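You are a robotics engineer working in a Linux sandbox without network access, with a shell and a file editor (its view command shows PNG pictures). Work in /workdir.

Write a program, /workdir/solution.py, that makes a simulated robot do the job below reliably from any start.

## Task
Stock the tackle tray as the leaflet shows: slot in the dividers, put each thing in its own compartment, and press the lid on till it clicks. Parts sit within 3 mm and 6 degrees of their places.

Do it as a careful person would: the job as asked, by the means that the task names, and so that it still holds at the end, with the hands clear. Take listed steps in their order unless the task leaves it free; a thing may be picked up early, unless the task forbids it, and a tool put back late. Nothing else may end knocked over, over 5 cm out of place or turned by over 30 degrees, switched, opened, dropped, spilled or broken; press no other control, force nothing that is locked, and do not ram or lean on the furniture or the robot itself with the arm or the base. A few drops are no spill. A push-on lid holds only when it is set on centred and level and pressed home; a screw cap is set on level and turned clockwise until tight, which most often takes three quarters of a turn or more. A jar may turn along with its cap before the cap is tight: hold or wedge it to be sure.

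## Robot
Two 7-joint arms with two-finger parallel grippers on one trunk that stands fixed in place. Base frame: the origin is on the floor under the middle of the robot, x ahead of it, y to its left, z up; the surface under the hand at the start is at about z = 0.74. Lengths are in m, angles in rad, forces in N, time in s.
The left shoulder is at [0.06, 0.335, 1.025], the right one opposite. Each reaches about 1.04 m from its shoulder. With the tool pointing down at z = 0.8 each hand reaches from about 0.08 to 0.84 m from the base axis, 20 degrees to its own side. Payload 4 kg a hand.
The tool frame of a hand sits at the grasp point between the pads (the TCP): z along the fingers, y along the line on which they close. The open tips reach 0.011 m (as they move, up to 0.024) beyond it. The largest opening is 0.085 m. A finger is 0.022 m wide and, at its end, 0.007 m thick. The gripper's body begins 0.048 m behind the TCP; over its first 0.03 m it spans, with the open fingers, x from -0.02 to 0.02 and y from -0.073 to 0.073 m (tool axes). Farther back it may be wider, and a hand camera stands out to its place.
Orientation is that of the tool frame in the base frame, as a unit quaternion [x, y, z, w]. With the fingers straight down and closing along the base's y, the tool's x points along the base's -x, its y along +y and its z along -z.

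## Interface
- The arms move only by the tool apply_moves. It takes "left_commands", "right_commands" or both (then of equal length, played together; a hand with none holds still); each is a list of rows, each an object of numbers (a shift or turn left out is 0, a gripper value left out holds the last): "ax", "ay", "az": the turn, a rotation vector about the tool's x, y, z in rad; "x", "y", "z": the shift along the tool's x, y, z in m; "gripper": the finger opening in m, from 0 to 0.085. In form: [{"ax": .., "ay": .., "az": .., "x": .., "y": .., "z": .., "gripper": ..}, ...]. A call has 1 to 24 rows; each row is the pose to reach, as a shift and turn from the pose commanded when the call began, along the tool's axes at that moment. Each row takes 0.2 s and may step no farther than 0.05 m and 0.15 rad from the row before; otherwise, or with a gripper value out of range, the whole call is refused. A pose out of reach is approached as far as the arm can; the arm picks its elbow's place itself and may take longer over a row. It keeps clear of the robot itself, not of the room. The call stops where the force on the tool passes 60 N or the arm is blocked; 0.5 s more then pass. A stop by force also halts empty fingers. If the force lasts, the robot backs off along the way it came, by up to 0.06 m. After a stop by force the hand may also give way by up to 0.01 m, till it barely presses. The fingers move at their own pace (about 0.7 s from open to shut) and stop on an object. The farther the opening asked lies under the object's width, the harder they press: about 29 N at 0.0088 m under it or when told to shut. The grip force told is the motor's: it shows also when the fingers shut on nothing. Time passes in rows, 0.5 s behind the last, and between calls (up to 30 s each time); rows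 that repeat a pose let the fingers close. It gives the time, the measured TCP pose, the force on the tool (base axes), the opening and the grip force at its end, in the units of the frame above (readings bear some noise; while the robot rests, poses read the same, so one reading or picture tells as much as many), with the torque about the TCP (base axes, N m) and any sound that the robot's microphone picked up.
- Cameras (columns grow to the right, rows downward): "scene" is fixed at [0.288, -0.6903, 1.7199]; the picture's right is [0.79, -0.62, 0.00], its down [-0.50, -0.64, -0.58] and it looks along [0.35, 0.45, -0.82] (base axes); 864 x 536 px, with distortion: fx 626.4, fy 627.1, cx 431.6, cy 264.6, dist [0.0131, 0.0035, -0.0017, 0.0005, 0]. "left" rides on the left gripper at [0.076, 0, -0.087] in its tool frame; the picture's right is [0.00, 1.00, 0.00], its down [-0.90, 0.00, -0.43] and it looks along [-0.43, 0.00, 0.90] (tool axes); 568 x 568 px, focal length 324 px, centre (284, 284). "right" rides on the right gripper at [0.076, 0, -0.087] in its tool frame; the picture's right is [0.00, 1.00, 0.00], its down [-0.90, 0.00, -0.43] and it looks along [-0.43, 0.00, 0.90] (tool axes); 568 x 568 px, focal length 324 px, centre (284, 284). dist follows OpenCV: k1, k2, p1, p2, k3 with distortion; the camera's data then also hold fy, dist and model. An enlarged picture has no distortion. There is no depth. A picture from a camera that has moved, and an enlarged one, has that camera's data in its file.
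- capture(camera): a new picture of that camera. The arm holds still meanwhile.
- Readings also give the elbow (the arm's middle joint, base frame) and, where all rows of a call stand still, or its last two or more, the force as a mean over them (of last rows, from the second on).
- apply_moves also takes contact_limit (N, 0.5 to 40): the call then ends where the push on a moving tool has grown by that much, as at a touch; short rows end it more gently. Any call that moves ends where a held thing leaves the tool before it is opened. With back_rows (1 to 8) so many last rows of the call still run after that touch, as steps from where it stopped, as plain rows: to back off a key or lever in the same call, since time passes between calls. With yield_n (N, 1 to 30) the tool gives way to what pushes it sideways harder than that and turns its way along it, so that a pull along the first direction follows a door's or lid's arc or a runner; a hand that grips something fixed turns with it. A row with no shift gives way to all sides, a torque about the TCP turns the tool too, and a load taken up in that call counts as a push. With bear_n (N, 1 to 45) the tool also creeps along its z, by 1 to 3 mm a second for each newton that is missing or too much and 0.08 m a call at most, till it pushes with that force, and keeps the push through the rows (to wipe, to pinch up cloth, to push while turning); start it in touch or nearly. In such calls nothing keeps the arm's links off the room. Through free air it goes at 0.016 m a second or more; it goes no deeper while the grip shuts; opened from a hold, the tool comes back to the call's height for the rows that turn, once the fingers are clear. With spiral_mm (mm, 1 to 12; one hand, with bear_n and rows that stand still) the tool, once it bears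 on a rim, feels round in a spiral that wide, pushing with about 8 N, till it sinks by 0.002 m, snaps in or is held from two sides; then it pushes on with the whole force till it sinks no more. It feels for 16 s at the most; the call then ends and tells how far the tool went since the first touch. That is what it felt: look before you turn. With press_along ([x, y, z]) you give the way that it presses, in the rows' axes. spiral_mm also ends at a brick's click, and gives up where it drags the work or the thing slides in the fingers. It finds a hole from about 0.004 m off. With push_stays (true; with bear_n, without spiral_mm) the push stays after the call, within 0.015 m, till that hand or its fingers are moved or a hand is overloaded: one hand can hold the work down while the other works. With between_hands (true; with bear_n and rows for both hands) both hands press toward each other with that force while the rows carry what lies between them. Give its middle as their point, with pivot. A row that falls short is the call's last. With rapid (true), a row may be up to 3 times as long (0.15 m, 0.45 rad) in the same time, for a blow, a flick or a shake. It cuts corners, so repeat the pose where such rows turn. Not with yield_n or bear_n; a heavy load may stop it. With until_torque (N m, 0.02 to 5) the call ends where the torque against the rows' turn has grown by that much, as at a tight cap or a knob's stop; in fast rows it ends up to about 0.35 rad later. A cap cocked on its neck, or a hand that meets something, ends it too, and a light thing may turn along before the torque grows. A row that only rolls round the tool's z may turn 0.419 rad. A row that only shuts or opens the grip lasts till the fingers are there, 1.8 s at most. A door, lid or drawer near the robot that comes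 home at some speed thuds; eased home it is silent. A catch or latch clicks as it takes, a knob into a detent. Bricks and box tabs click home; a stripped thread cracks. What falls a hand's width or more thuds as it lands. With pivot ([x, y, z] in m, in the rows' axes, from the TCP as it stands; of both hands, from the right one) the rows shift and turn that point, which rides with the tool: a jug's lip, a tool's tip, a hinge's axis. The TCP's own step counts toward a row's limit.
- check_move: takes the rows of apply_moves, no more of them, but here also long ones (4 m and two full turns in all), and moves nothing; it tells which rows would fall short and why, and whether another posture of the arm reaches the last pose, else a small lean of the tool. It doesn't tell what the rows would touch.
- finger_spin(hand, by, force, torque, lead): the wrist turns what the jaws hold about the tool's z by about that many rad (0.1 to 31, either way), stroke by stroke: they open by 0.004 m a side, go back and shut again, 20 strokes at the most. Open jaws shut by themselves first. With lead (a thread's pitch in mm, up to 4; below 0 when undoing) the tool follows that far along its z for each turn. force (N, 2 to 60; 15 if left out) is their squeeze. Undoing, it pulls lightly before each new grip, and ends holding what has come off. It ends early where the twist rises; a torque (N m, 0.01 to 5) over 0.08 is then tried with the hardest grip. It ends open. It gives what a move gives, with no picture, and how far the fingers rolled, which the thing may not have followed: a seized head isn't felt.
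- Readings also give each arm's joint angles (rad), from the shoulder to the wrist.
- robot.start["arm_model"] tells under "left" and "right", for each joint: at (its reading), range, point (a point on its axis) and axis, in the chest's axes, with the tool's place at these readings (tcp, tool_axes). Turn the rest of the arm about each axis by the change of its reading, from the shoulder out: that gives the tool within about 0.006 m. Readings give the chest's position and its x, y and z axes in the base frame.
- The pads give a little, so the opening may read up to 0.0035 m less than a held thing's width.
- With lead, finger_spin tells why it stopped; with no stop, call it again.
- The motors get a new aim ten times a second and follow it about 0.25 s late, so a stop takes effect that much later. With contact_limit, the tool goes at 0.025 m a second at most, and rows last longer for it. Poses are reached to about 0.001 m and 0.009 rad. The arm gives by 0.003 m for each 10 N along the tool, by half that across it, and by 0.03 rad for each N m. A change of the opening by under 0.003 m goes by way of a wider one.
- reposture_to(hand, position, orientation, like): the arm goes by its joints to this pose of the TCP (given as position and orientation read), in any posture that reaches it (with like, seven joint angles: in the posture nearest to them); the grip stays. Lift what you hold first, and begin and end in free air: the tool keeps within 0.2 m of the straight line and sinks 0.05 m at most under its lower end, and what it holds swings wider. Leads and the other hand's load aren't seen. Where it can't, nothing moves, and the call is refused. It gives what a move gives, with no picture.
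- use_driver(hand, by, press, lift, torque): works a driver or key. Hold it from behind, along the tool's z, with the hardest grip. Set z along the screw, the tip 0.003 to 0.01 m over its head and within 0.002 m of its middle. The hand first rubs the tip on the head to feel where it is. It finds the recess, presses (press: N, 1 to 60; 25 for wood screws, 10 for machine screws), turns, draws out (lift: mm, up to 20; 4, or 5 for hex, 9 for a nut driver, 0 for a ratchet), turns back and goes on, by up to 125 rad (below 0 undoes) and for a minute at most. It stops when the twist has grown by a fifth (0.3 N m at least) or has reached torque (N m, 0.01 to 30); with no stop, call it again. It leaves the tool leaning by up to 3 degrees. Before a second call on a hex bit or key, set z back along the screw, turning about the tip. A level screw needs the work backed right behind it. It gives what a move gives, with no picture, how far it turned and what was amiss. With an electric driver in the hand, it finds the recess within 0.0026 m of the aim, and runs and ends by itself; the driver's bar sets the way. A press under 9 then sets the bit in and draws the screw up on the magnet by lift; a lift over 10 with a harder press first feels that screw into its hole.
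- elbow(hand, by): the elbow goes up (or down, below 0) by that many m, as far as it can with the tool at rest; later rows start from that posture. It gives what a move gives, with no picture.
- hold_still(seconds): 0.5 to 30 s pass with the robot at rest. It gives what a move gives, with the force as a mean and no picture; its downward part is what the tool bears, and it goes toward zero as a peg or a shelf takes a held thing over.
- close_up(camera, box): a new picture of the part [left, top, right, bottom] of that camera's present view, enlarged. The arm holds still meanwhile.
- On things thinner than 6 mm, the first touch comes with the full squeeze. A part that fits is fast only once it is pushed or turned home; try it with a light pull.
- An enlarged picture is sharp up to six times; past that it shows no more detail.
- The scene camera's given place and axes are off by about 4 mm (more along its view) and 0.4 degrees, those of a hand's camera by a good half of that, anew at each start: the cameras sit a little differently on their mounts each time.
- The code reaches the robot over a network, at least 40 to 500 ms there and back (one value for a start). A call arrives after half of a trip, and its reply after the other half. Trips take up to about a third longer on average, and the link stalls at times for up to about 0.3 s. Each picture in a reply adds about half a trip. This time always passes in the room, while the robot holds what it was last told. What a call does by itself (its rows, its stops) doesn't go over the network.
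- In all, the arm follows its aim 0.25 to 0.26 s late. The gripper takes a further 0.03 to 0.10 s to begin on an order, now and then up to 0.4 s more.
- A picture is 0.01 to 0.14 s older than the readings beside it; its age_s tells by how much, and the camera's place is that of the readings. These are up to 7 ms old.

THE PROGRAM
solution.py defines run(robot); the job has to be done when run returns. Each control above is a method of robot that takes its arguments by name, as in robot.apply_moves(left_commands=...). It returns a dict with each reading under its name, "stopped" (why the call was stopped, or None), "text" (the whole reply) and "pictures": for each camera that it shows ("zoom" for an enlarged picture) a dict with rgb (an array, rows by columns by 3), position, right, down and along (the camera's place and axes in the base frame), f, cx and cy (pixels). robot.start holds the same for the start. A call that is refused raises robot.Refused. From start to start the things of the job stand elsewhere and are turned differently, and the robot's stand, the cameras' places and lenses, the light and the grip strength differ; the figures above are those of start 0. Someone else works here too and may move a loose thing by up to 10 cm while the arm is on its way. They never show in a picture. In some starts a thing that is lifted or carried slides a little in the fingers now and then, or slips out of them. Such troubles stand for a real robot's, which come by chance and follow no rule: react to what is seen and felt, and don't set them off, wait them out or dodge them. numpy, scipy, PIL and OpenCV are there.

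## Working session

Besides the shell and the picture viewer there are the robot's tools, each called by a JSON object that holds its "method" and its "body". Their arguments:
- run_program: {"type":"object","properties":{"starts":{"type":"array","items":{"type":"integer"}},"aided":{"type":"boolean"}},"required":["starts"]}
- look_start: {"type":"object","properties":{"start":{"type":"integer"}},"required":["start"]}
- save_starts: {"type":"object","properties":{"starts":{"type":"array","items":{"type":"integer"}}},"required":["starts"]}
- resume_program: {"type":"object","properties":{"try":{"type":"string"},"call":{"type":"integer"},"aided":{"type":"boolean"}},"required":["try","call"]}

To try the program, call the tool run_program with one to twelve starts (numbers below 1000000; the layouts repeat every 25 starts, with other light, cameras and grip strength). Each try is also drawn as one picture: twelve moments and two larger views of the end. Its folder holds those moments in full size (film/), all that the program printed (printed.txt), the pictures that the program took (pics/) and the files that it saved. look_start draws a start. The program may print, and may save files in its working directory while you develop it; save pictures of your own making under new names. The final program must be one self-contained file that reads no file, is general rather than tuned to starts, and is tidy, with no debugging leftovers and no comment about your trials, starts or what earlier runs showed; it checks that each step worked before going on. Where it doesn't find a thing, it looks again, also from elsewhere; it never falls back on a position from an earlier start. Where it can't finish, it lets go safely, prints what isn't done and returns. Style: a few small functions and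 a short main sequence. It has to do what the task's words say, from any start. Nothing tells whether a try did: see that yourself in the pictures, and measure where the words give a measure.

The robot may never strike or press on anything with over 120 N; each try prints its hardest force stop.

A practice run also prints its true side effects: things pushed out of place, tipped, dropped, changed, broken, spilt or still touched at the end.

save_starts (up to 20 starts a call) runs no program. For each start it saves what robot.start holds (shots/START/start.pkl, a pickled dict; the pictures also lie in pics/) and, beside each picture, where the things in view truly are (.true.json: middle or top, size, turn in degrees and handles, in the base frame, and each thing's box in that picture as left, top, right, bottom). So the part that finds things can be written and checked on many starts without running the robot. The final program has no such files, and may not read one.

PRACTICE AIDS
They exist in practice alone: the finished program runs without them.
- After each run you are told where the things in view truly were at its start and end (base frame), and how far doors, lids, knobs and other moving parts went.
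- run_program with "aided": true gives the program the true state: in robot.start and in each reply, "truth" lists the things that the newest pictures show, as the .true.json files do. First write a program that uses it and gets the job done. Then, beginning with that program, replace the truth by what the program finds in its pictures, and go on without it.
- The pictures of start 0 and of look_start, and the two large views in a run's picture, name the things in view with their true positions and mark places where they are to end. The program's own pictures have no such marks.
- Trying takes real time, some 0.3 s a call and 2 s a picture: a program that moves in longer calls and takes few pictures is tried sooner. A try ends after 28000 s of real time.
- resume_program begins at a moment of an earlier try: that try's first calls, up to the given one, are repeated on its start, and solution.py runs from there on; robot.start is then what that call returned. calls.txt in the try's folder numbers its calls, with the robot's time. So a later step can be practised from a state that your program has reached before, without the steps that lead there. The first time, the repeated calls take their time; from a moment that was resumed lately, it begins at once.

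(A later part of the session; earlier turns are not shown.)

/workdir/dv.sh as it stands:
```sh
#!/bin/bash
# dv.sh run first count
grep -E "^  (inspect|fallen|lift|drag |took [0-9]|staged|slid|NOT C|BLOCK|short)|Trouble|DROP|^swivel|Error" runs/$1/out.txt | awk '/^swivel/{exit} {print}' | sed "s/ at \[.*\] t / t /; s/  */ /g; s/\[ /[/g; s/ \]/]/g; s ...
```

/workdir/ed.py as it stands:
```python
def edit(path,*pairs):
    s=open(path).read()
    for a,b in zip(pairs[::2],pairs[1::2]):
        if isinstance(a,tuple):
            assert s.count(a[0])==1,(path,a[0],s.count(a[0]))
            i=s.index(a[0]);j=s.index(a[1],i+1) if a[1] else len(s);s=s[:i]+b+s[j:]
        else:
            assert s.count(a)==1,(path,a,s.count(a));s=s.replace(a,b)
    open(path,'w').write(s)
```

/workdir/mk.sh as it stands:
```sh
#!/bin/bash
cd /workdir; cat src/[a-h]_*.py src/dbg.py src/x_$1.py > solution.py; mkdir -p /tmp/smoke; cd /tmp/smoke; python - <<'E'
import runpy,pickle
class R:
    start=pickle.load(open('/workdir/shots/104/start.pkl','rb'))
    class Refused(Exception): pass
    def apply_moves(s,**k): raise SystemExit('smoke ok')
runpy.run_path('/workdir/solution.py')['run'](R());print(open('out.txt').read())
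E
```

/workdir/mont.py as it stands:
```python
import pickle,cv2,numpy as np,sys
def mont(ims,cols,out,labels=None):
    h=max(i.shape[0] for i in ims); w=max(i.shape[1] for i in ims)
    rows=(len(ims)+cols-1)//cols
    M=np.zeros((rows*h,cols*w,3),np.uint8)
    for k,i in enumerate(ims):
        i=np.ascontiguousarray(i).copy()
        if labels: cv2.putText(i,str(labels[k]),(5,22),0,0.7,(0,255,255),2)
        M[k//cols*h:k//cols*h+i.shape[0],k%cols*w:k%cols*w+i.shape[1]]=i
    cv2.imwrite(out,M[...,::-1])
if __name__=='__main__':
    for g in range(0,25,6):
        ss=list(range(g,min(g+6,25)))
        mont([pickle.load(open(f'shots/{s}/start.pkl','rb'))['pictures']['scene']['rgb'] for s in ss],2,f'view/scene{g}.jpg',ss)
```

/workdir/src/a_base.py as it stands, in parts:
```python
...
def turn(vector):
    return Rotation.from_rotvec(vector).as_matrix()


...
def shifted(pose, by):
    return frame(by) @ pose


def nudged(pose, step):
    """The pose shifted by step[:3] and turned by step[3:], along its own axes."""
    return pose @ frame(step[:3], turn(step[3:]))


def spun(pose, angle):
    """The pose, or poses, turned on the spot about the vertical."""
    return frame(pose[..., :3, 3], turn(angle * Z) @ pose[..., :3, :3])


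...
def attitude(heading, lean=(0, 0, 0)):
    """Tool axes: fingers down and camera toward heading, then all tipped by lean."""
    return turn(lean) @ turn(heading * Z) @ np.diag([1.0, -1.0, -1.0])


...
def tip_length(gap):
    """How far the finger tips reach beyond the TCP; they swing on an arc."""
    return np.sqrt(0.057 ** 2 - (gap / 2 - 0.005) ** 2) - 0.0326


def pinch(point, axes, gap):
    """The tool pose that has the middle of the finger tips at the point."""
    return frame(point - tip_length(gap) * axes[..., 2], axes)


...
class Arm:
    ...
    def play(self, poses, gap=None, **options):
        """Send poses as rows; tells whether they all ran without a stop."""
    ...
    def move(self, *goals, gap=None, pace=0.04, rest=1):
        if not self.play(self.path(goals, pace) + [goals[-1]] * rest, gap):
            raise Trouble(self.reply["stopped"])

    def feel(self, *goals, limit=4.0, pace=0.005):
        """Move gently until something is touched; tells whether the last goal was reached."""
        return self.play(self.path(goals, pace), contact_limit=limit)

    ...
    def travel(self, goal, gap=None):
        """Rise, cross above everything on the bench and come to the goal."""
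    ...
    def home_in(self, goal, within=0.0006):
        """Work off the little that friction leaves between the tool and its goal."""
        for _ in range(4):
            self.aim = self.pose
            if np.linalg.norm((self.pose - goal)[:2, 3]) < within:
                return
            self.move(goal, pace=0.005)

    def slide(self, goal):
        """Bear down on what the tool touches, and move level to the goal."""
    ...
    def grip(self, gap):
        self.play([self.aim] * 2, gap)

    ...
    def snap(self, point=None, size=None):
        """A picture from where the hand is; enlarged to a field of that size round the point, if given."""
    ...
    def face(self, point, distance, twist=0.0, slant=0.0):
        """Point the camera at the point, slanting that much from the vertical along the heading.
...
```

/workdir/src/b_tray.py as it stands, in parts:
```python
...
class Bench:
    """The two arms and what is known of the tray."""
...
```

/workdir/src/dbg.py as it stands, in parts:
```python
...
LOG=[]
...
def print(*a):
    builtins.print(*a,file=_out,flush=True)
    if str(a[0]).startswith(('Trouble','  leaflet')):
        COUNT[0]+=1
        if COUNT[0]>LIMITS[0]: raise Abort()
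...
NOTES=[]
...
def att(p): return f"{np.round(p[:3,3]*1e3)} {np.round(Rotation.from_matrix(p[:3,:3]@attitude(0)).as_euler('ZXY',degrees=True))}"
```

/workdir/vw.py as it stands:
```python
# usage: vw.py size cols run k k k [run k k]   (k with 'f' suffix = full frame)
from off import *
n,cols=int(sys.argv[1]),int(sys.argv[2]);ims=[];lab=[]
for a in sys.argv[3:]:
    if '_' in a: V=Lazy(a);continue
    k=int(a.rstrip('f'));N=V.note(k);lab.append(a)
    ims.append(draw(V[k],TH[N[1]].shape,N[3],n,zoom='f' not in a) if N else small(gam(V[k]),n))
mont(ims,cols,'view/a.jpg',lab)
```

```bash
cd /workdir && sed -n 62,75p runs/025_start119/calls.txt | tr '\n' ';'; cat > src/x_res.py <<'EOF'
def run(robot):
    b=Bench(robot);r=b.right
    print('at',att(r.pose),r.gap)
    c=np.array([.6322,-.208,.755]);ax=attitude(np.radians(-16.5))
    def tip(): return round((r.pose[2,3]-tip_length(r.gap))*1e3,2)
    r.move(shifted(r.aim,(.83-r.aim[2,3])*Z));r.move(pinch(c+.03*Z,ax,.07),gap=.07);r.home_in(pinch(c+.03*Z,ax,.07))
    for mode in ('touch','bear'):
        r.snap(c,.12)
        ok=r.feel(pinch(c-.006*Z,ax,.07),limit=3,pace=.003);print(mode,ok,tip(),r.gap,r.force)
        r.snap(c,.12)
        for g in (.066,.062,.058,.054,.050):
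            r.play([r.aim]*4,g,**({'bear_n':2.0} if mode=='bear' else {}));print('  g',g,r.gap,tip(),r.force,r.reply['right_gripper_force'])
        r.snap(c,.12);r.aim=r.pose
        r.move(shifted(r.aim,.005*Z));print('  up',r.gap,r.reply['right_gripper_force'])
        r.grip(.07);r.move(pinch(c+.03*Z,ax,.07))
    pickle.dump((LOG,NOTES),open('log.pkl','wb'))
EOF
./mk.sh res
```

```text
62 117.6 s capture;63 119.6 s apply_moves;64 119.7 s capture;65 121.5 s apply_moves;66 121.5 s capture;67 155.9 s apply_moves;68 159.7 s apply_moves;69 160.7 s apply_moves;70 163.0 s apply_moves;71 168.8 s apply_moves;72 170.8 s apply_moves;73 173.0 s apply_moves;74 176.5 s apply_moves;75 179.9 s apply_moves;smoke ok
```

{"method": "resume_program", "body": {"try": "025_start119", "call": 67}}

```text
start 119: the program crashed; ended at 178 s after 16 calls; force stops 0; side effects: none; picture: runs/026_start119/film.png
truly, at the start (base frame, m): divider middle [0.52, -0.054, 0.767], turned 0.0 degrees; divider middle [0.52, -0.09, 0.767], turned 0.0 degrees; divider middle [0.52, -0.126, 0.767], turned 0.0 degrees; divider middle [0.52, -0.162, 0.767], turned 0.0 degrees; divider middle [0.52, -0.198, 0.767], turned 0.0 degrees; divider middle [0.52, -0.234, 0.767], turned 0.0 degrees; divider middle [0.52, -0.27, 0.767], turned 0.0 degrees; divider middle [0.52, -0.306, 0.767], turned 0.0 degrees; blue minnow lure middle [0.697, 0.015, 0.758], turned 31.0 degrees; pink minnow lure middle [0.848, 0.157, 0.748], turned -60.0 degrees; red crankbait middle [0.584, 0.075, 0.759], turned -6.0 degrees; yellow crankbait middle [0.556, 0.252, 0.749], turned 102.0 degrees; green crankbait middle [0.672, 0.257, 0.749], turned -23.0 degrees; round bobber middle [0.783,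 0.049, 0.766], turned 169.0 degrees; round bobber middle [0.78, 0.209, 0.766], turned 28.0 degrees; bell sinker middle [0.432, 0.12, 0.749], turned 120.0 degrees
truly, at the end (base frame, m): divider middle [0.648, -0.121, 0.755], turned 66.0 degrees; divider middle [0.52, -0.09, 0.767], turned 0.0 degrees; divider middle [0.52, -0.126, 0.767], turned 0.0 degrees; divider middle [0.52, -0.162, 0.767], turned 0.0 degrees; divider middle [0.52, -0.198, 0.767], turned 0.0 degrees; divider middle [0.52, -0.234, 0.767], turned 0.0 degrees; divider middle [0.52, -0.27, 0.767], turned 0.0 degrees; divider middle [0.52, -0.306, 0.767], turned 0.0 degrees; blue minnow lure middle [0.708, 0.049, 0.758], turned -9.0 degrees; pink minnow lure middle [0.848, 0.157, 0.748], turned -60.0 degrees; red crankbait middle [0.584, 0.075, 0.759], turned -6.0 degrees; yellow crankbait middle [0.556, 0.252, 0.749], turned 102.0 degrees; green crankbait middle [0.672, 0.257, 0.749], turned -23.0 degrees; round bobber middle [0.783, 0.049, 0.766], turned 169.0 degrees; round bobber middle [0.78, 0.209, 0.766], turned 28.0 degrees; bell sinker middle [0.432, 0.12, 0.749], turned 120.0 degrees
Traceback (most recent call last):
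  File "solution.py", line 1866, in run
    r.move(shifted(r.aim,.005*Z));print('  up',r.gap,r.reply['right_gripper_force'])
    ~~~~~~^^^^^^^^^^^^^^^^^^^^^^^
  File "solution.py", line 409, in move
    if not self.play(self.path(goals, pace) + [goals[-1]] * rest, gap):
           ~~~~~~~~~^^^^^^^^^^^^^^^^^^^^^^^^^^^^^^^^^^^^^^^^^^^^^^^^^^
  File "solution.py", line 403, in play
    raise Slip("what was held slipped out")
<run_path>.Slip: what was held slipped out
```

```bash
cd /workdir && cat runs/026_start119/out.txt; ls runs/026_start119/pics | head; python - <<'EOF'
import glob,cv2
from mont import mont
fs=sorted(glob.glob('runs/026_start119/pics/*zoom*.png'))[-3:]
mont([cv2.resize(cv2.imread(f)[...,::-1],(420,420)) for f in fs],3,'view/a.jpg')
EOF
```

```text
at [ 675. -476.  992.] [-90.   4.  30.] 0.0852
touch False 754.29 0.0705 [-0.8 -1.5  0.4]
  g 0.066 0.0668 753.78 [-0.3  2.1  1. ] 1.2
  g 0.062 0.0632 753.69 [0.8 0.8 3.4] 2.0
  g 0.058 0.0588 753.69 [0.  0.7 5.7] 0.9
  g 0.054 0.0547 753.66 [-0.5  1.4  6. ] 3.5
  g 0.05 0.0484 753.53 [-0.6 -0.3  7.9] 5.1
095_zoom.json
095_zoom.png
097_zoom.json
097_zoom.png
104_zoom.json
104_zoom.png
```

View /workdir/view/a.jpg

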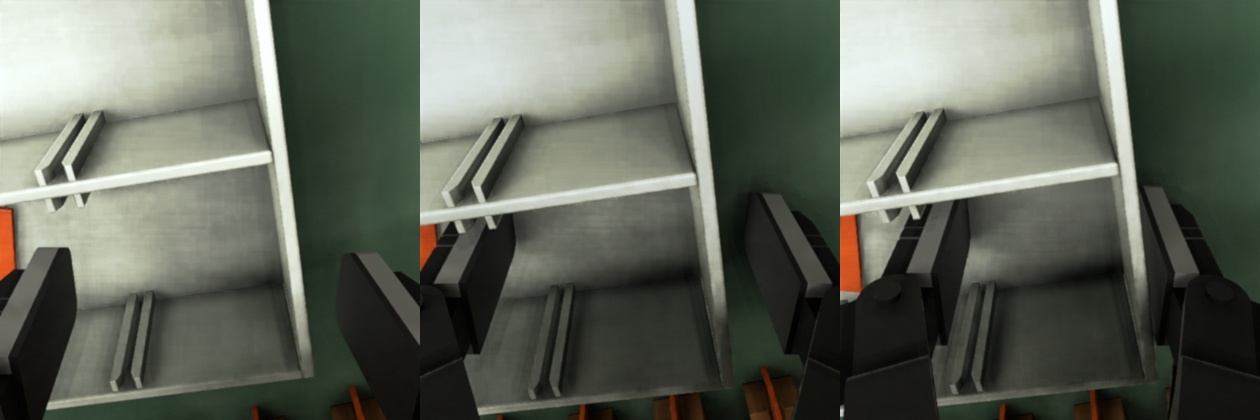

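```bash
cd /workdir && python - <<'EOF'
from ed import edit
edit('src/x_res.py',"r.move(shifted(r.aim,(.83-r.aim[2,3])*Z));r.move(pinch(c+.03*Z,ax,.07),gap=.07);r.home_in(pinch(c+.03*Z,ax,.07))","r.travel(pinch(c+.05*Z,ax,.07),gap=.07);r.home_in(pinch(c+.05*Z,ax,.07))",
"        r.move(shifted(r.aim,.005*Z));print","        with suppress(Slip): r.move(shifted(r.aim,.005*Z))\n        print",
"        r.grip(.07);r.move(pinch(c+.03*Z,ax,.07))","        with suppress(Slip): r.grip(.07);r.move(pinch(c+.03*Z,ax,.07))")
EOF
./mk.sh res
```

```text
smoke ok
```

{"method": "resume_program", "body": {"try": "025_start119", "call": 67}}

```text
start 119: the program ran to its end; ended at 193 s after 27 calls; force stops 0; side effects: none; picture: runs/027_start119/film.png
truly, at the start (base frame, m): divider middle [0.52, -0.054, 0.767], turned 0.0 degrees; divider middle [0.52, -0.09, 0.767], turned 0.0 degrees; divider middle [0.52, -0.126, 0.767], turned 0.0 degrees; divider middle [0.52, -0.162, 0.767], turned 0.0 degrees; divider middle [0.52, -0.198, 0.767], turned 0.0 degrees; divider middle [0.52, -0.234, 0.767], turned 0.0 degrees; divider middle [0.52, -0.27, 0.767], turned 0.0 degrees; divider middle [0.52, -0.306, 0.767], turned 0.0 degrees; blue minnow lure middle [0.697, 0.015, 0.758], turned 31.0 degrees; pink minnow lure middle [0.848, 0.157, 0.748], turned -60.0 degrees; red crankbait middle [0.584, 0.075, 0.759], turned -6.0 degrees; yellow crankbait middle [0.556, 0.252, 0.749], turned 102.0 degrees; green crankbait middle [0.672, 0.257, 0.749], turned -23.0 degrees; round bobber middle [0.783, 0.049, 0.766], turned 169.0 degrees; round bobber middle [0.78, 0.209, 0.766], turned 28.0 degrees; bell sinker middle [0.432, 0.12, 0.749], turned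 120.0 degrees
truly, at the end (base frame, m): divider middle [0.63, -0.21, 0.755], turned 73.0 degrees; divider middle [0.52, -0.09, 0.767], turned 0.0 degrees; divider middle [0.52, -0.126, 0.767], turned 0.0 degrees; divider middle [0.52, -0.162, 0.767], turned 0.0 degrees; divider middle [0.52, -0.198, 0.767], turned 0.0 degrees; divider middle [0.52, -0.234, 0.767], turned 0.0 degrees; divider middle [0.52, -0.27, 0.767], turned 0.0 degrees; divider middle [0.52, -0.306, 0.767], turned 0.0 degrees; blue minnow lure middle [0.697, 0.015, 0.758], turned 31.0 degrees; pink minnow lure middle [0.848, 0.157, 0.748], turned -60.0 degrees; red crankbait middle [0.584, 0.075, 0.759], turned -6.0 degrees; yellow crankbait middle [0.556, 0.252, 0.749], turned 102.0 degrees; green crankbait middle [0.672, 0.257, 0.749], turned -23.0 degrees; round bobber middle [0.783, 0.049, 0.766], turned 170.0 degrees; round bobber middle [0.78, 0.209, 0.766], turned 28.0 degrees; bell sinker middle [0.432, 0.12, 0.749], turned 120.0 degrees
```

```bash
cd /workdir && cat runs/027_start119/out.txt; python - <<'EOF'
import glob,cv2
from mont import mont
fs=sorted(glob.glob('runs/027_start119/pics/*zoom*.png'))[-6:]
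mont([cv2.resize(cv2.imread(f)[...,::-1],(330,330)) for f in fs[1:3]+fs[4:]],4,'view/a.jpg')
EOF
```

```text
at [ 675. -476.  992.] [-90.   4.  30.] 0.0852
touch False 754.13 0.07 [-0.5  0.1  1.7]
  g 0.066 0.0664 754.26 [-0.3 -0.9  3.2] 0.2
  g 0.062 0.0624 754.08 [0.6 0.3 4.1] 0.1
  g 0.058 0.0593 754.31 [-0.8 -0.4  6.4] 2.3
  g 0.054 0.0527 755.65 [-1.3  1.1  9.1] 2.3
  g 0.05 0.0487 755.78 [-2.  -0.6 11.1] 2.6
  up 0.0483 0.6
bear False 754.26 0.0704 [-0.4 -0.5  0.9]
  g 0.066 0.0665 754.29 [ 0.4 -0.3  3.1] 0.4
  g 0.062 0.0621 754.1 [1.1 0.7 2.6] 1.0
  g 0.058 0.0565 754.16 [-0.8  0.7  2.7] 0.6
  g 0.054 0.0533 755.87 [-0.3 -0.4  1.7] 0.5
  g 0.05 0.0495 756.03 [0.7 0.8 2.9] 0.1
  up 0.0495 0.0
```

View /workdir/view/a.jpg

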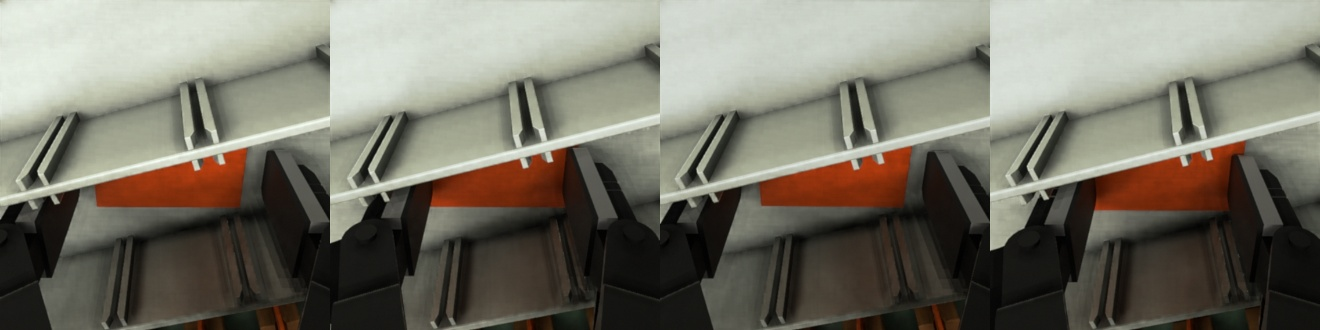

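```bash
cd /workdir && for f in runs/0{19,20,21,25}*/out.txt; do awk -v f=${f:5:12} '/^swivel/{exit} /^  inspect/{i=$0} /^  fallen/{fl=$0} /^  lift/{fl=$0} /^  took [0-9]|no proper hold|met something/{if(i!="")print f, i, "##", fl, "##", $1,$2,$3,$4,$5; i=""}' $f; done | sed 's/  */ /g; s/\[ /[/g; s/inspect right \[[0-9, ]*\] \[[^ ]* [^ ]* \([0-9.]*\) *\].*tilt \([0-9]*\).*## \(fallen\|lift\).*\(\[[^]]*\]\) ##/z \1 tilt \2 \3 \4/' | cut -c1-120 | awk '!(/lift/ && /Trouble/)'
```

```text
020_start41/ z 759. tilt 16 fallen [-88. 16. 45.] Trouble: the fingers took no
020_start41/ z 759.6 tilt 21 fallen [-90. 3. 29.] took 56.6 [-0.16 -0.14 -0.35
020_start41/ z 758.4 tilt 16 fallen [-91. -4. 34.] took 57.3 [-0.43 -0.29 -0.41
020_start41/ z 758. tilt 16 fallen [-90. -3. 34.] took 56.8 [-1. 0.82 0.2
020_start41/ z 759.6 tilt 15 fallen [91. -8. 38.] took 56.3 [-0.09 0.61 -0.47
020_start41/ z 758.9 tilt 14 fallen [-91. 14. 46.] Trouble: the fingers took no
020_start41/ z 760.1 tilt 14 fallen [-83. 13. 45.] Trouble: the fingers met something.
020_start41/ z 758. tilt 11 fallen [-84. 8. 43.] Trouble: the fingers met something.
021_start77/ z 759.8 tilt 16 fallen [148. 11. 38.] took 56.9 [-0.05 0.69 0.47
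021_start79/ z 761. tilt 37 fallen [90. -0. 13.] took 56.8 [-0.3 0.49 1.17
021_start80/ z 763.8 tilt 0 fallen [-89. -0. 46.] took 56.9 [0.14 0.33
021_start82/ z 751.7 tilt 1 fallen [-90. -0. 45.] took 56.1 [-0.04 1.67 -4.35
021_start87/ z 763.5 tilt 0 fallen [-90. -0. 46.] took 56.7 [-1.89 0.67 2.09
021_start87/ z 763.6 tilt 0 fallen [-90. 0. 46.] took 56.6 [-0.09 -0.03 -0.17
021_start87/ z 763.6 tilt 0 fallen [-90. -0. 46.] took 56.7 [-0.7 -0.43 -0.11
021_start87/ z 763.8 tilt 1 fallen [-90. -1. 46.] took 56.7 [1.17 -0.02
021_start87/ z 763.4 tilt 1 fallen [-90. -0. 45.] took 57.0 [2.03 0.64
021_start87/ z 763.6 tilt 0 fallen [-90. -0. 46.] took 56.8 [-0.08 0.54 0.48
021_start87/ z 763.5 tilt 0 fallen [-90. 0. 46.] took 56.5 [-0.19 -2.42 0.31
021_start91/ z 751.1 tilt 0 fallen [75. -0. 46.] took 56.8 [-1.68 -1.37 -3.13
021_start97/ z 763.9 tilt 0 fallen [90. 0. 50.] took 56.9 [0.77 -0.84
025_start100 inspect right [42, 43] [631.9 -182.5 756.5] [-2.08 2.61 89.73] tilt 3 moved [-4.6 42.66 1.4 ] [0.86 0.89 0.
025_start100 inspect right [48, 49] [633.2 -173.4 754.9] [0.7 -0.41 90.21] tilt 1 moved [-0.92 -2.03 -5.14] [0.91 1.11 0
025_start100 inspect right [54, 55] [633. -172.7 754.9] [0.07 0.11 90.21] tilt 0 moved [-1.51 -1.68 -5.06] [0.92 1.13 0.
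025_start100 inspect right [60, 61] [633.9 -166.9 755. ] [0.22 -0.44 90.48] tilt 0 moved [-1.7 -2.16 -5.04] [0.92 1.11 0
025_start100 inspect right [66, 67] [634.3 -165. 754.6] [0.13 0.32 90.37] tilt 0 moved [-1.38 -1.39 -5.39] [0.92 1.12 0.
025_start103 inspect right [33, 34] [579.1 -187.9 754.2] [-0.08 0.25 90.71] tilt 0 moved [-0.77 -1.67 -5.77] [0.93 1.13 
025_start103 inspect right [45, 46] [579.2 -191.7 754.6] [0.94 -0.23 90.47] tilt 1 moved [-1.17 -3.13 -5.44] [0.92 1.14 
025_start103 inspect right [51, 52] [580. -192.9 754.2] [0.09 -0.22 90.27] tilt 0 moved [-0.87 -5.29 -5.83] [0.92 1.13 0
025_start103 inspect right [57, 58] [580.3 -197.2 754.3] [0.52 -0.24 90.01] tilt 1 moved [-0.83 -6.3 -5.66] [0.92 1.13 0
025_start103 inspect right [63, 64] [580.3 -198.9 754.2] [-0.17 -0.29 89.45] tilt 0 moved [-0.58 -7.45 -5.77] [0.92 1.11
025_start105 inspect right [33, 34] [631.8 -148.2 754.5] [0.18 -0.17 91.48] tilt 0 moved [-0.62 -4.66 -5.55] [0.92 1.1 0
025_start105 inspect right [45, 46] [631.8 -154.1 754.7] [0.36 -0.16 91.35] tilt 0 moved [-1.02 -9.94 -5.29] [0.91 1.1 0
025_start105 inspect right [52, 53] [631.7 -158.1 754.2] [-0.02 0.09 91.13] tilt 0 moved [1.03 -0.24 -5.76] [0.92 1.1 0.
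025_start105 inspect right [59, 60] [632.1 -161. 754.8] [0.34 -0.16 91.2 ] tilt 0 moved [1.61 -0.09 -5.21] [0.92 1.1 0.8
025_start105 inspect right [66, 67] [633.5 -158.6 754.6] [0.15 0.01 91.15] tilt 0 moved [2.25 -0.44 -5.4 ] [0.92 1.1 0.8
025_start106 inspect right [29, 30] [577. -311.4 754.7] [-0.64 0.17 82.79] tilt 1 moved [2.63 20.37 0.56] [0.95 1.1 0.84
025_start106 inspect right [35, 36] [577.1 -318.2 754.5] [0.23 0.28 83.79] tilt 0 moved [-2.09 -0.87 -5.54] [0.92 1.11 0
025_start106 inspect right [41, 42] [578.9 -316.2 754.2] [0.26 -0.38 83.3 ] tilt 0 moved [-1.9 -0.69 -5.77] [0.92 1.11 0
025_start106 inspect right [47, 48] [579.3 -320.1 754.4] [0.33 -0.13 84.2 ] tilt 0 moved [-2. -1.24 -5.62] [0.92 1.11 0.
025_start106 inspect right [53, 54] [580.1 -321.3 754.4] [0.23 0.04 84.11] tilt 0 moved [-2.01 -1.07 -5.59] [0.92 1.12 0
025_start108 z 771.9 tilt 76 fallen [-5. 14. 1.] took 2.0 [0.12 0.04
025_start108 z 763.2 tilt 2 fallen [96. 2. 42.] took 56.6 [0.76 0.05
025_start108 z 763.5 tilt 0 fallen [95. 0. 42.] took 56.9 [0.17 -0.66
025_start119 inspect right [15, 16] [632.2 -208. 754.9] [0.1 -0.18 73.47] tilt 0 moved [-1.89 -1.2 -5.14] [0.93 1.09 0.8
025_start119 inspect right [27, 28] [633.8 -210.2 754.4] [-0.06 0.18 73.56] tilt 0 moved [-2.35 -1.25 -5.58] [0.93 1.1 0
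025_start119 inspect right [33, 34] [633.9 -215.8 754.2] [0.22 0.18 -106.89] tilt 0 moved [-1.47 -1.7 -5.77] [0.93 1.09 
025_start119 inspect right [41, 42] [631.7 -190.4 755. ] [-0.31 0.59 76.76] tilt 1 moved [-4.34 23.86 0.65] [0.95 1.07 0
025_start119 inspect right [47, 48] [631.7 -195.7 754.1] [-0. 0.28 -102.79] tilt 0 moved [-2. -2. -5.87] [0.94 1.1 0.9 1
```

```bash
cd /workdir && cat > src/x_res.py <<'EOF'
def run(robot):
    b=Bench(robot);r=b.right
    c=np.array([.6322,-.208,.755]);p=pinch(c+.001*Z,attitude(np.radians(73.5)),0)
    r.travel(shifted(p,.05*Z),gap=0);r.home_in(shifted(p,.05*Z));r.feel(shifted(p,-.005*Z),limit=2,pace=.003)
    with suppress(Slip): r.slide(shifted(spun(r.pose,.29),[-.003,.005,0]));r.move(shifted(p,.06*Z),pace=.008)
    c=np.array([.629,-.203,.754])
    for lean,back in ((15,.0004),(30,.0004),(30,-.001),(40,.0004),(0,.0008),(22,0),(8,0)):
      try:
        ax=turn(np.radians(-lean)*Y)@attitude(0);low=-.011*np.sign(ax[2,0])*ax[:,0]
        p=pinch(c+.0002*lean*X-low,ax,.068);hover=nudged(p,[0,0,-.05,0,0,0])
        def tip(): return round((r.pose[:3,3]+tip_length(r.gap)*r.pose[:3,2]+low)[2]*1e3,2)
        r.travel(hover,gap=.068);r.home_in(hover)
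        ok=r.feel(nudged(p,[0,0,.005,0,0,0]),limit=3,pace=.003);print(lean,back,ok,tip(),r.gap,r.force)
        r.move(nudged(r.aim,[0,0,tip_length(r.gap)-tip_length(.0573)-back,0,0,0]));r.grip(0);print('   shut',r.gap,tip(),r.force)
        r.aim=r.pose;at=r.pose
        if r.gap>.04: r.move(shifted(at,.01*Z));print('   up',r.gap);r.snap(c,.12);r.feel(at)
        r.grip(.068);r.move(hover,pace=.01)
      except Trouble as e: print(e);r.aim=r.pose
EOF
./mk.sh res
```

```text
smoke ok
```

{"method": "resume_program", "body": {"try": "025_start119", "call": 67}}

```text
start 119: the program ran to its end; ended at 271 s after 61 calls; force stops 0; side effects: none; picture: runs/028_start119/film.png
truly, at the start (base frame, m): divider middle [0.52, -0.054, 0.767], turned 0.0 degrees; divider middle [0.52, -0.09, 0.767], turned 0.0 degrees; divider middle [0.52, -0.126, 0.767], turned 0.0 degrees; divider middle [0.52, -0.162, 0.767], turned 0.0 degrees; divider middle [0.52, -0.198, 0.767], turned 0.0 degrees; divider middle [0.52, -0.234, 0.767], turned 0.0 degrees; divider middle [0.52, -0.27, 0.767], turned 0.0 degrees; divider middle [0.52, -0.306, 0.767], turned 0.0 degrees; blue minnow lure middle [0.697, 0.015, 0.758], turned 31.0 degrees; pink minnow lure middle [0.848, 0.157, 0.748], turned -60.0 degrees; red crankbait middle [0.584, 0.075, 0.759], turned -6.0 degrees; yellow crankbait middle [0.556, 0.252, 0.749], turned 102.0 degrees; green crankbait middle [0.672, 0.257, 0.749], turned -23.0 degrees; round bobber middle [0.783, 0.049, 0.766], turned 169.0 degrees; round bobber middle [0.78, 0.209, 0.766], turned 28.0 degrees; bell sinker middle [0.432, 0.12, 0.749], turned 120.0 degrees
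truly, at the end (base frame, m): divider middle [0.642, -0.19, 0.755], turned 82.0 degrees; divider middle [0.52, -0.09, 0.767], turned 0.0 degrees; divider middle [0.52, -0.126, 0.767], turned 0.0 degrees; divider middle [0.52, -0.162, 0.767], turned 0.0 degrees; divider middle [0.52, -0.198, 0.767], turned 0.0 degrees; divider middle [0.52, -0.234, 0.767], turned 0.0 degrees; divider middle [0.52, -0.27, 0.767], turned 0.0 degrees; divider middle [0.52, -0.306, 0.767], turned 0.0 degrees; blue minnow lure middle [0.698, 0.017, 0.758], turned 26.0 degrees; pink minnow lure middle [0.848, 0.157, 0.748], turned -60.0 degrees; red crankbait middle [0.584, 0.075, 0.759], turned -6.0 degrees; yellow crankbait middle [0.556, 0.252, 0.749], turned 102.0 degrees; green crankbait middle [0.672, 0.257, 0.749], turned -23.0 degrees; round bobber middle [0.783, 0.049, 0.766], turned 169.0 degrees; round bobber middle [0.78, 0.209, 0.766], turned 28.0 degrees; bell sinker middle [0.432, 0.12, 0.749], turned 120.0 degrees
```

```bash
cd /workdir && cat runs/028_start119/out.txt;  grep -E "DROP|Trouble|^div|check|inspect" runs/025_start108/out.txt | sed 's/  */ /g; s/ at \[.*//' | head -14 | cut -c1-120;  for s in 101 116; do ./dv.sh 025_start$s 1 4; done
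```

```text
  slid [0.3 0.1 0. ] [ 0.8 -1.8  2.2] []
15 0.0004 False 754.22 0.0683 [ 0.3 -0.5  1.5]
   shut 0.0 755.42 [0.1 0.3 7.5]
30 0.0004 False 754.24 0.068 [0.1 0.  1.3]
   shut 0.0001 755.24 [ 1.6 -1.   6.9]
30 -0.001 False 756.0 0.0689 [-0.1  0.6  1. ]
   shut 0.0 755.26 [-0.7 -0.3  7.5]
40 0.0004 False 789.3 0.0686 [-0.3 -0.7  0.4]
   shut 0.0076 786.24 [ 1.4 -1.   2.9]
0 0.0008 False 756.21 0.0686 [-0.2 -0.9  0.7]
   shut 0.0001 755.52 [ 0.1 -1.3  5.3]
22 0 False 755.61 0.0676 [-0.3 -0.7  1.2]
   shut 0.0003 755.59 [ 0.1 -2.2  6.3]
8 0 False 756.25 0.0683 [ 0.3 -0.8  1.7]
   shut 0.0001 755.24 [ 0.9 -1.3  6.1]
divider 0
 check 14 [ 0.52 -0.26 0. 0. 0. 5.43]
divider 1
 DROP 2 [108.11 -79.44 70. ]
Trouble: let fall.
divider 1
 check 19 None
 check 27 [ 0.09 -0.09 0. 0. 0. -5.42]
divider 2
 check 33 [ 0.42 -0.28 0. 0. 0. 3.42]
divider 3
Trouble: the divider does not go into its slot.
divider 3
 check 59 None
 DROP 1 [110.95 -131.24 70.]
Trouble: let fall. t 64.7
 BLOCKED [0.68 0.03 2.63] []
 BLOCKED [0.28 0.02 2.51] []
 DROP 1 [111.11 -113.92 70.]
Trouble: let fall. t 70.9
 BLOCKED [-0.52 0.2 32.54] []
 DROP 7 [35. -12. 60.]
```

```bash
cd /workdir && head -c 330 shots/104/pics/000_right.true.json; cat > src/x_res.py <<'EOF'
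def run(robot):
    b=Bench(robot);r=b.right
    def where():
        t=robot.capture(camera='right')['truth']
        t=t if isinstance(t,list) else sum(t.values(),[])
        d=[x for x in t if 'divider' in str(x.get('name',x.get('what',x))) and x['middle'][0]>.58]
        return (np.array(d[0]['middle']),np.radians([v for k,v in d[0].items() if 'turn' in k or 'yaw' in k][0]%180)) if d else (None,None)
    c=np.array([.6322,-.208,.755]);p=pinch(c+.001*Z,attitude(np.radians(73.5)),0)
    r.travel(shifted(p,.05*Z),gap=0);r.home_in(shifted(p,.05*Z));r.feel(shifted(p,-.005*Z),limit=2,pace=.003)
    with suppress(Slip): r.slide(shifted(spun(r.pose,.29),[-.003,.005,0]));r.move(shifted(p,.06*Z),pace=.008)
    for lean,g in ((0,.0575),(0,.0565),(0,.0555),(25,.057),(25,.056),(25,.055),(36,.056),(36,.054)):
      try:
        r.face(c,.17);c,yaw=where();c[2]=.754
        ax=attitude(yaw-np.pi/2)@turn(np.radians(lean)*Y);low=-.011*np.sign(round(ax[2,0],3))*ax[:,0]
        p=pinch(c+.0002*lean*X-low,ax,.065);hover=nudged(p,[0,0,-.05,0,0,0])
        def tip(): return round((r.pose[:3,3]+tip_length(r.gap)*r.pose[:3,2]+low)[2]*1e3,2)
        r.travel(hover,gap=.065);r.home_in(hover)
        ok=r.feel(nudged(p,[0,0,.005,0,0,0]),limit=3,pace=.003);print(lean,g,c*1e3,round(np.degrees(yaw)),tip(),r.gap,r.force)
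        if tip()<756:
          r.move(nudged(r.aim,[0,0,tip_length(r.gap)-tip_length(.0573)-.0003,0,0,0]));r.grip(g);print('   shut',r.gap,tip(),r.force,r.reply['right_gripper_force'])
          r.aim=r.pose;at=r.pose
          r.move(shifted(at,.008*Z),pace=.002);print('   up',r.gap,r.reply['right_gripper_force'],(lambda w:w if w is None else w*1e3)(where()[0]));r.feel(at)
        r.grip(.066);r.move(hover,pace=.01)
      except Trouble as e: print(e);r.aim=r.pose
EOF
sed -i 's/    def apply_moves(s,\*\*k): raise/    def __getattr__(s,k): raise/' mk.sh; ./mk.sh res; python vw.py 330 4 025_start108 20 21 025_start101 13 025_start116 14
```

```text
{"time_s": 0.0, "things": [{"name": "divider", "centre": [0.57, -0.104, 0.767], "size": [0.057, 0.002, 0.034], "yaw": 0.0, "tilt": 0, "foot_top_z": [0.75, 0.784], "box": [370, 237, 384, 291]}, {"name": "divider", "centre": [0.57, -0.14, 0.767], "size": [0.057, 0.002, 0.034], "yaw": 0.0, "tilt": 0, "foot_top_z": [0.75, 0.784], "bsmoke ok
```

{"method": "resume_program", "body": {"try": "025_start119", "call": 67, "aided": true}}

```text
start 119: the program crashed; ended at 180 s after 10 calls; force stops 0; side effects: none; picture: runs/029_start119/film.png
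truly, at the start (base frame, m): divider middle [0.52, -0.054, 0.767], turned 0.0 degrees; divider middle [0.52, -0.09, 0.767], turned 0.0 degrees; divider middle [0.52, -0.126, 0.767], turned 0.0 degrees; divider middle [0.52, -0.162, 0.767], turned 0.0 degrees; divider middle [0.52, -0.198, 0.767], turned 0.0 degrees; divider middle [0.52, -0.234, 0.767], turned 0.0 degrees; divider middle [0.52, -0.27, 0.767], turned 0.0 degrees; divider middle [0.52, -0.306, 0.767], turned 0.0 degrees; blue minnow lure middle [0.697, 0.015, 0.758], turned 31.0 degrees; pink minnow lure middle [0.848, 0.157, 0.748], turned -60.0 degrees; red crankbait middle [0.584, 0.075, 0.759], turned -6.0 degrees; yellow crankbait middle [0.556, 0.252, 0.749], turned 102.0 degrees; green crankbait middle [0.672, 0.257, 0.749], turned -23.0 degrees; round bobber middle [0.783, 0.049, 0.766], turned 169.0 degrees; round bobber middle [0.78, 0.209, 0.766], turned 28.0 degrees; bell sinker middle [0.432, 0.12, 0.749], turned 120.0 degrees
truly, at the end (base frame, m): divider middle [0.631, -0.206, 0.755], turned 72.0 degrees; divider middle [0.52, -0.09, 0.767], turned 0.0 degrees; divider middle [0.52, -0.126, 0.767], turned 0.0 degrees; divider middle [0.52, -0.162, 0.767], turned 0.0 degrees; divider middle [0.52, -0.198, 0.767], turned 0.0 degrees; divider middle [0.52, -0.234, 0.767], turned 0.0 degrees; divider middle [0.52, -0.27, 0.767], turned 0.0 degrees; divider middle [0.52, -0.306, 0.767], turned 0.0 degrees; blue minnow lure middle [0.697, 0.015, 0.758], turned 31.0 degrees; pink minnow lure middle [0.848, 0.157, 0.748], turned -60.0 degrees; red crankbait middle [0.584, 0.075, 0.759], turned -6.0 degrees; yellow crankbait middle [0.556, 0.252, 0.749], turned 102.0 degrees; green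 crankbait middle [0.672, 0.257, 0.749], turned -23.0 degrees; round bobber middle [0.783, 0.049, 0.766], turned 170.0 degrees; round bobber middle [0.78, 0.209, 0.766], turned 28.0 degrees; bell sinker middle [0.432, 0.12, 0.749], turned 120.0 degrees
Traceback (most recent call last):
  File "solution.py", line 1865, in run
    r.face(c,.17);c,yaw=where();c[2]=.754
                        ~~~~~^^
  File "solution.py", line 1858, in where
    d=[x for x in t if 'divider' in str(x.get('name',x.get('what',x))) and x['middle'][0]>.58]
                                                                           ~^^^^^^^^^^
KeyError: 'middle'
```

```bash
cd /workdir && cat runs/029_start119/out.txt
```

```text
  slid [ 1.  -0.6 -0.2] [ 0.2 -0.6  2.7] []
  slid [ 0.   0.3 -0.2] [ 0.4 -1.   1.8] []
```

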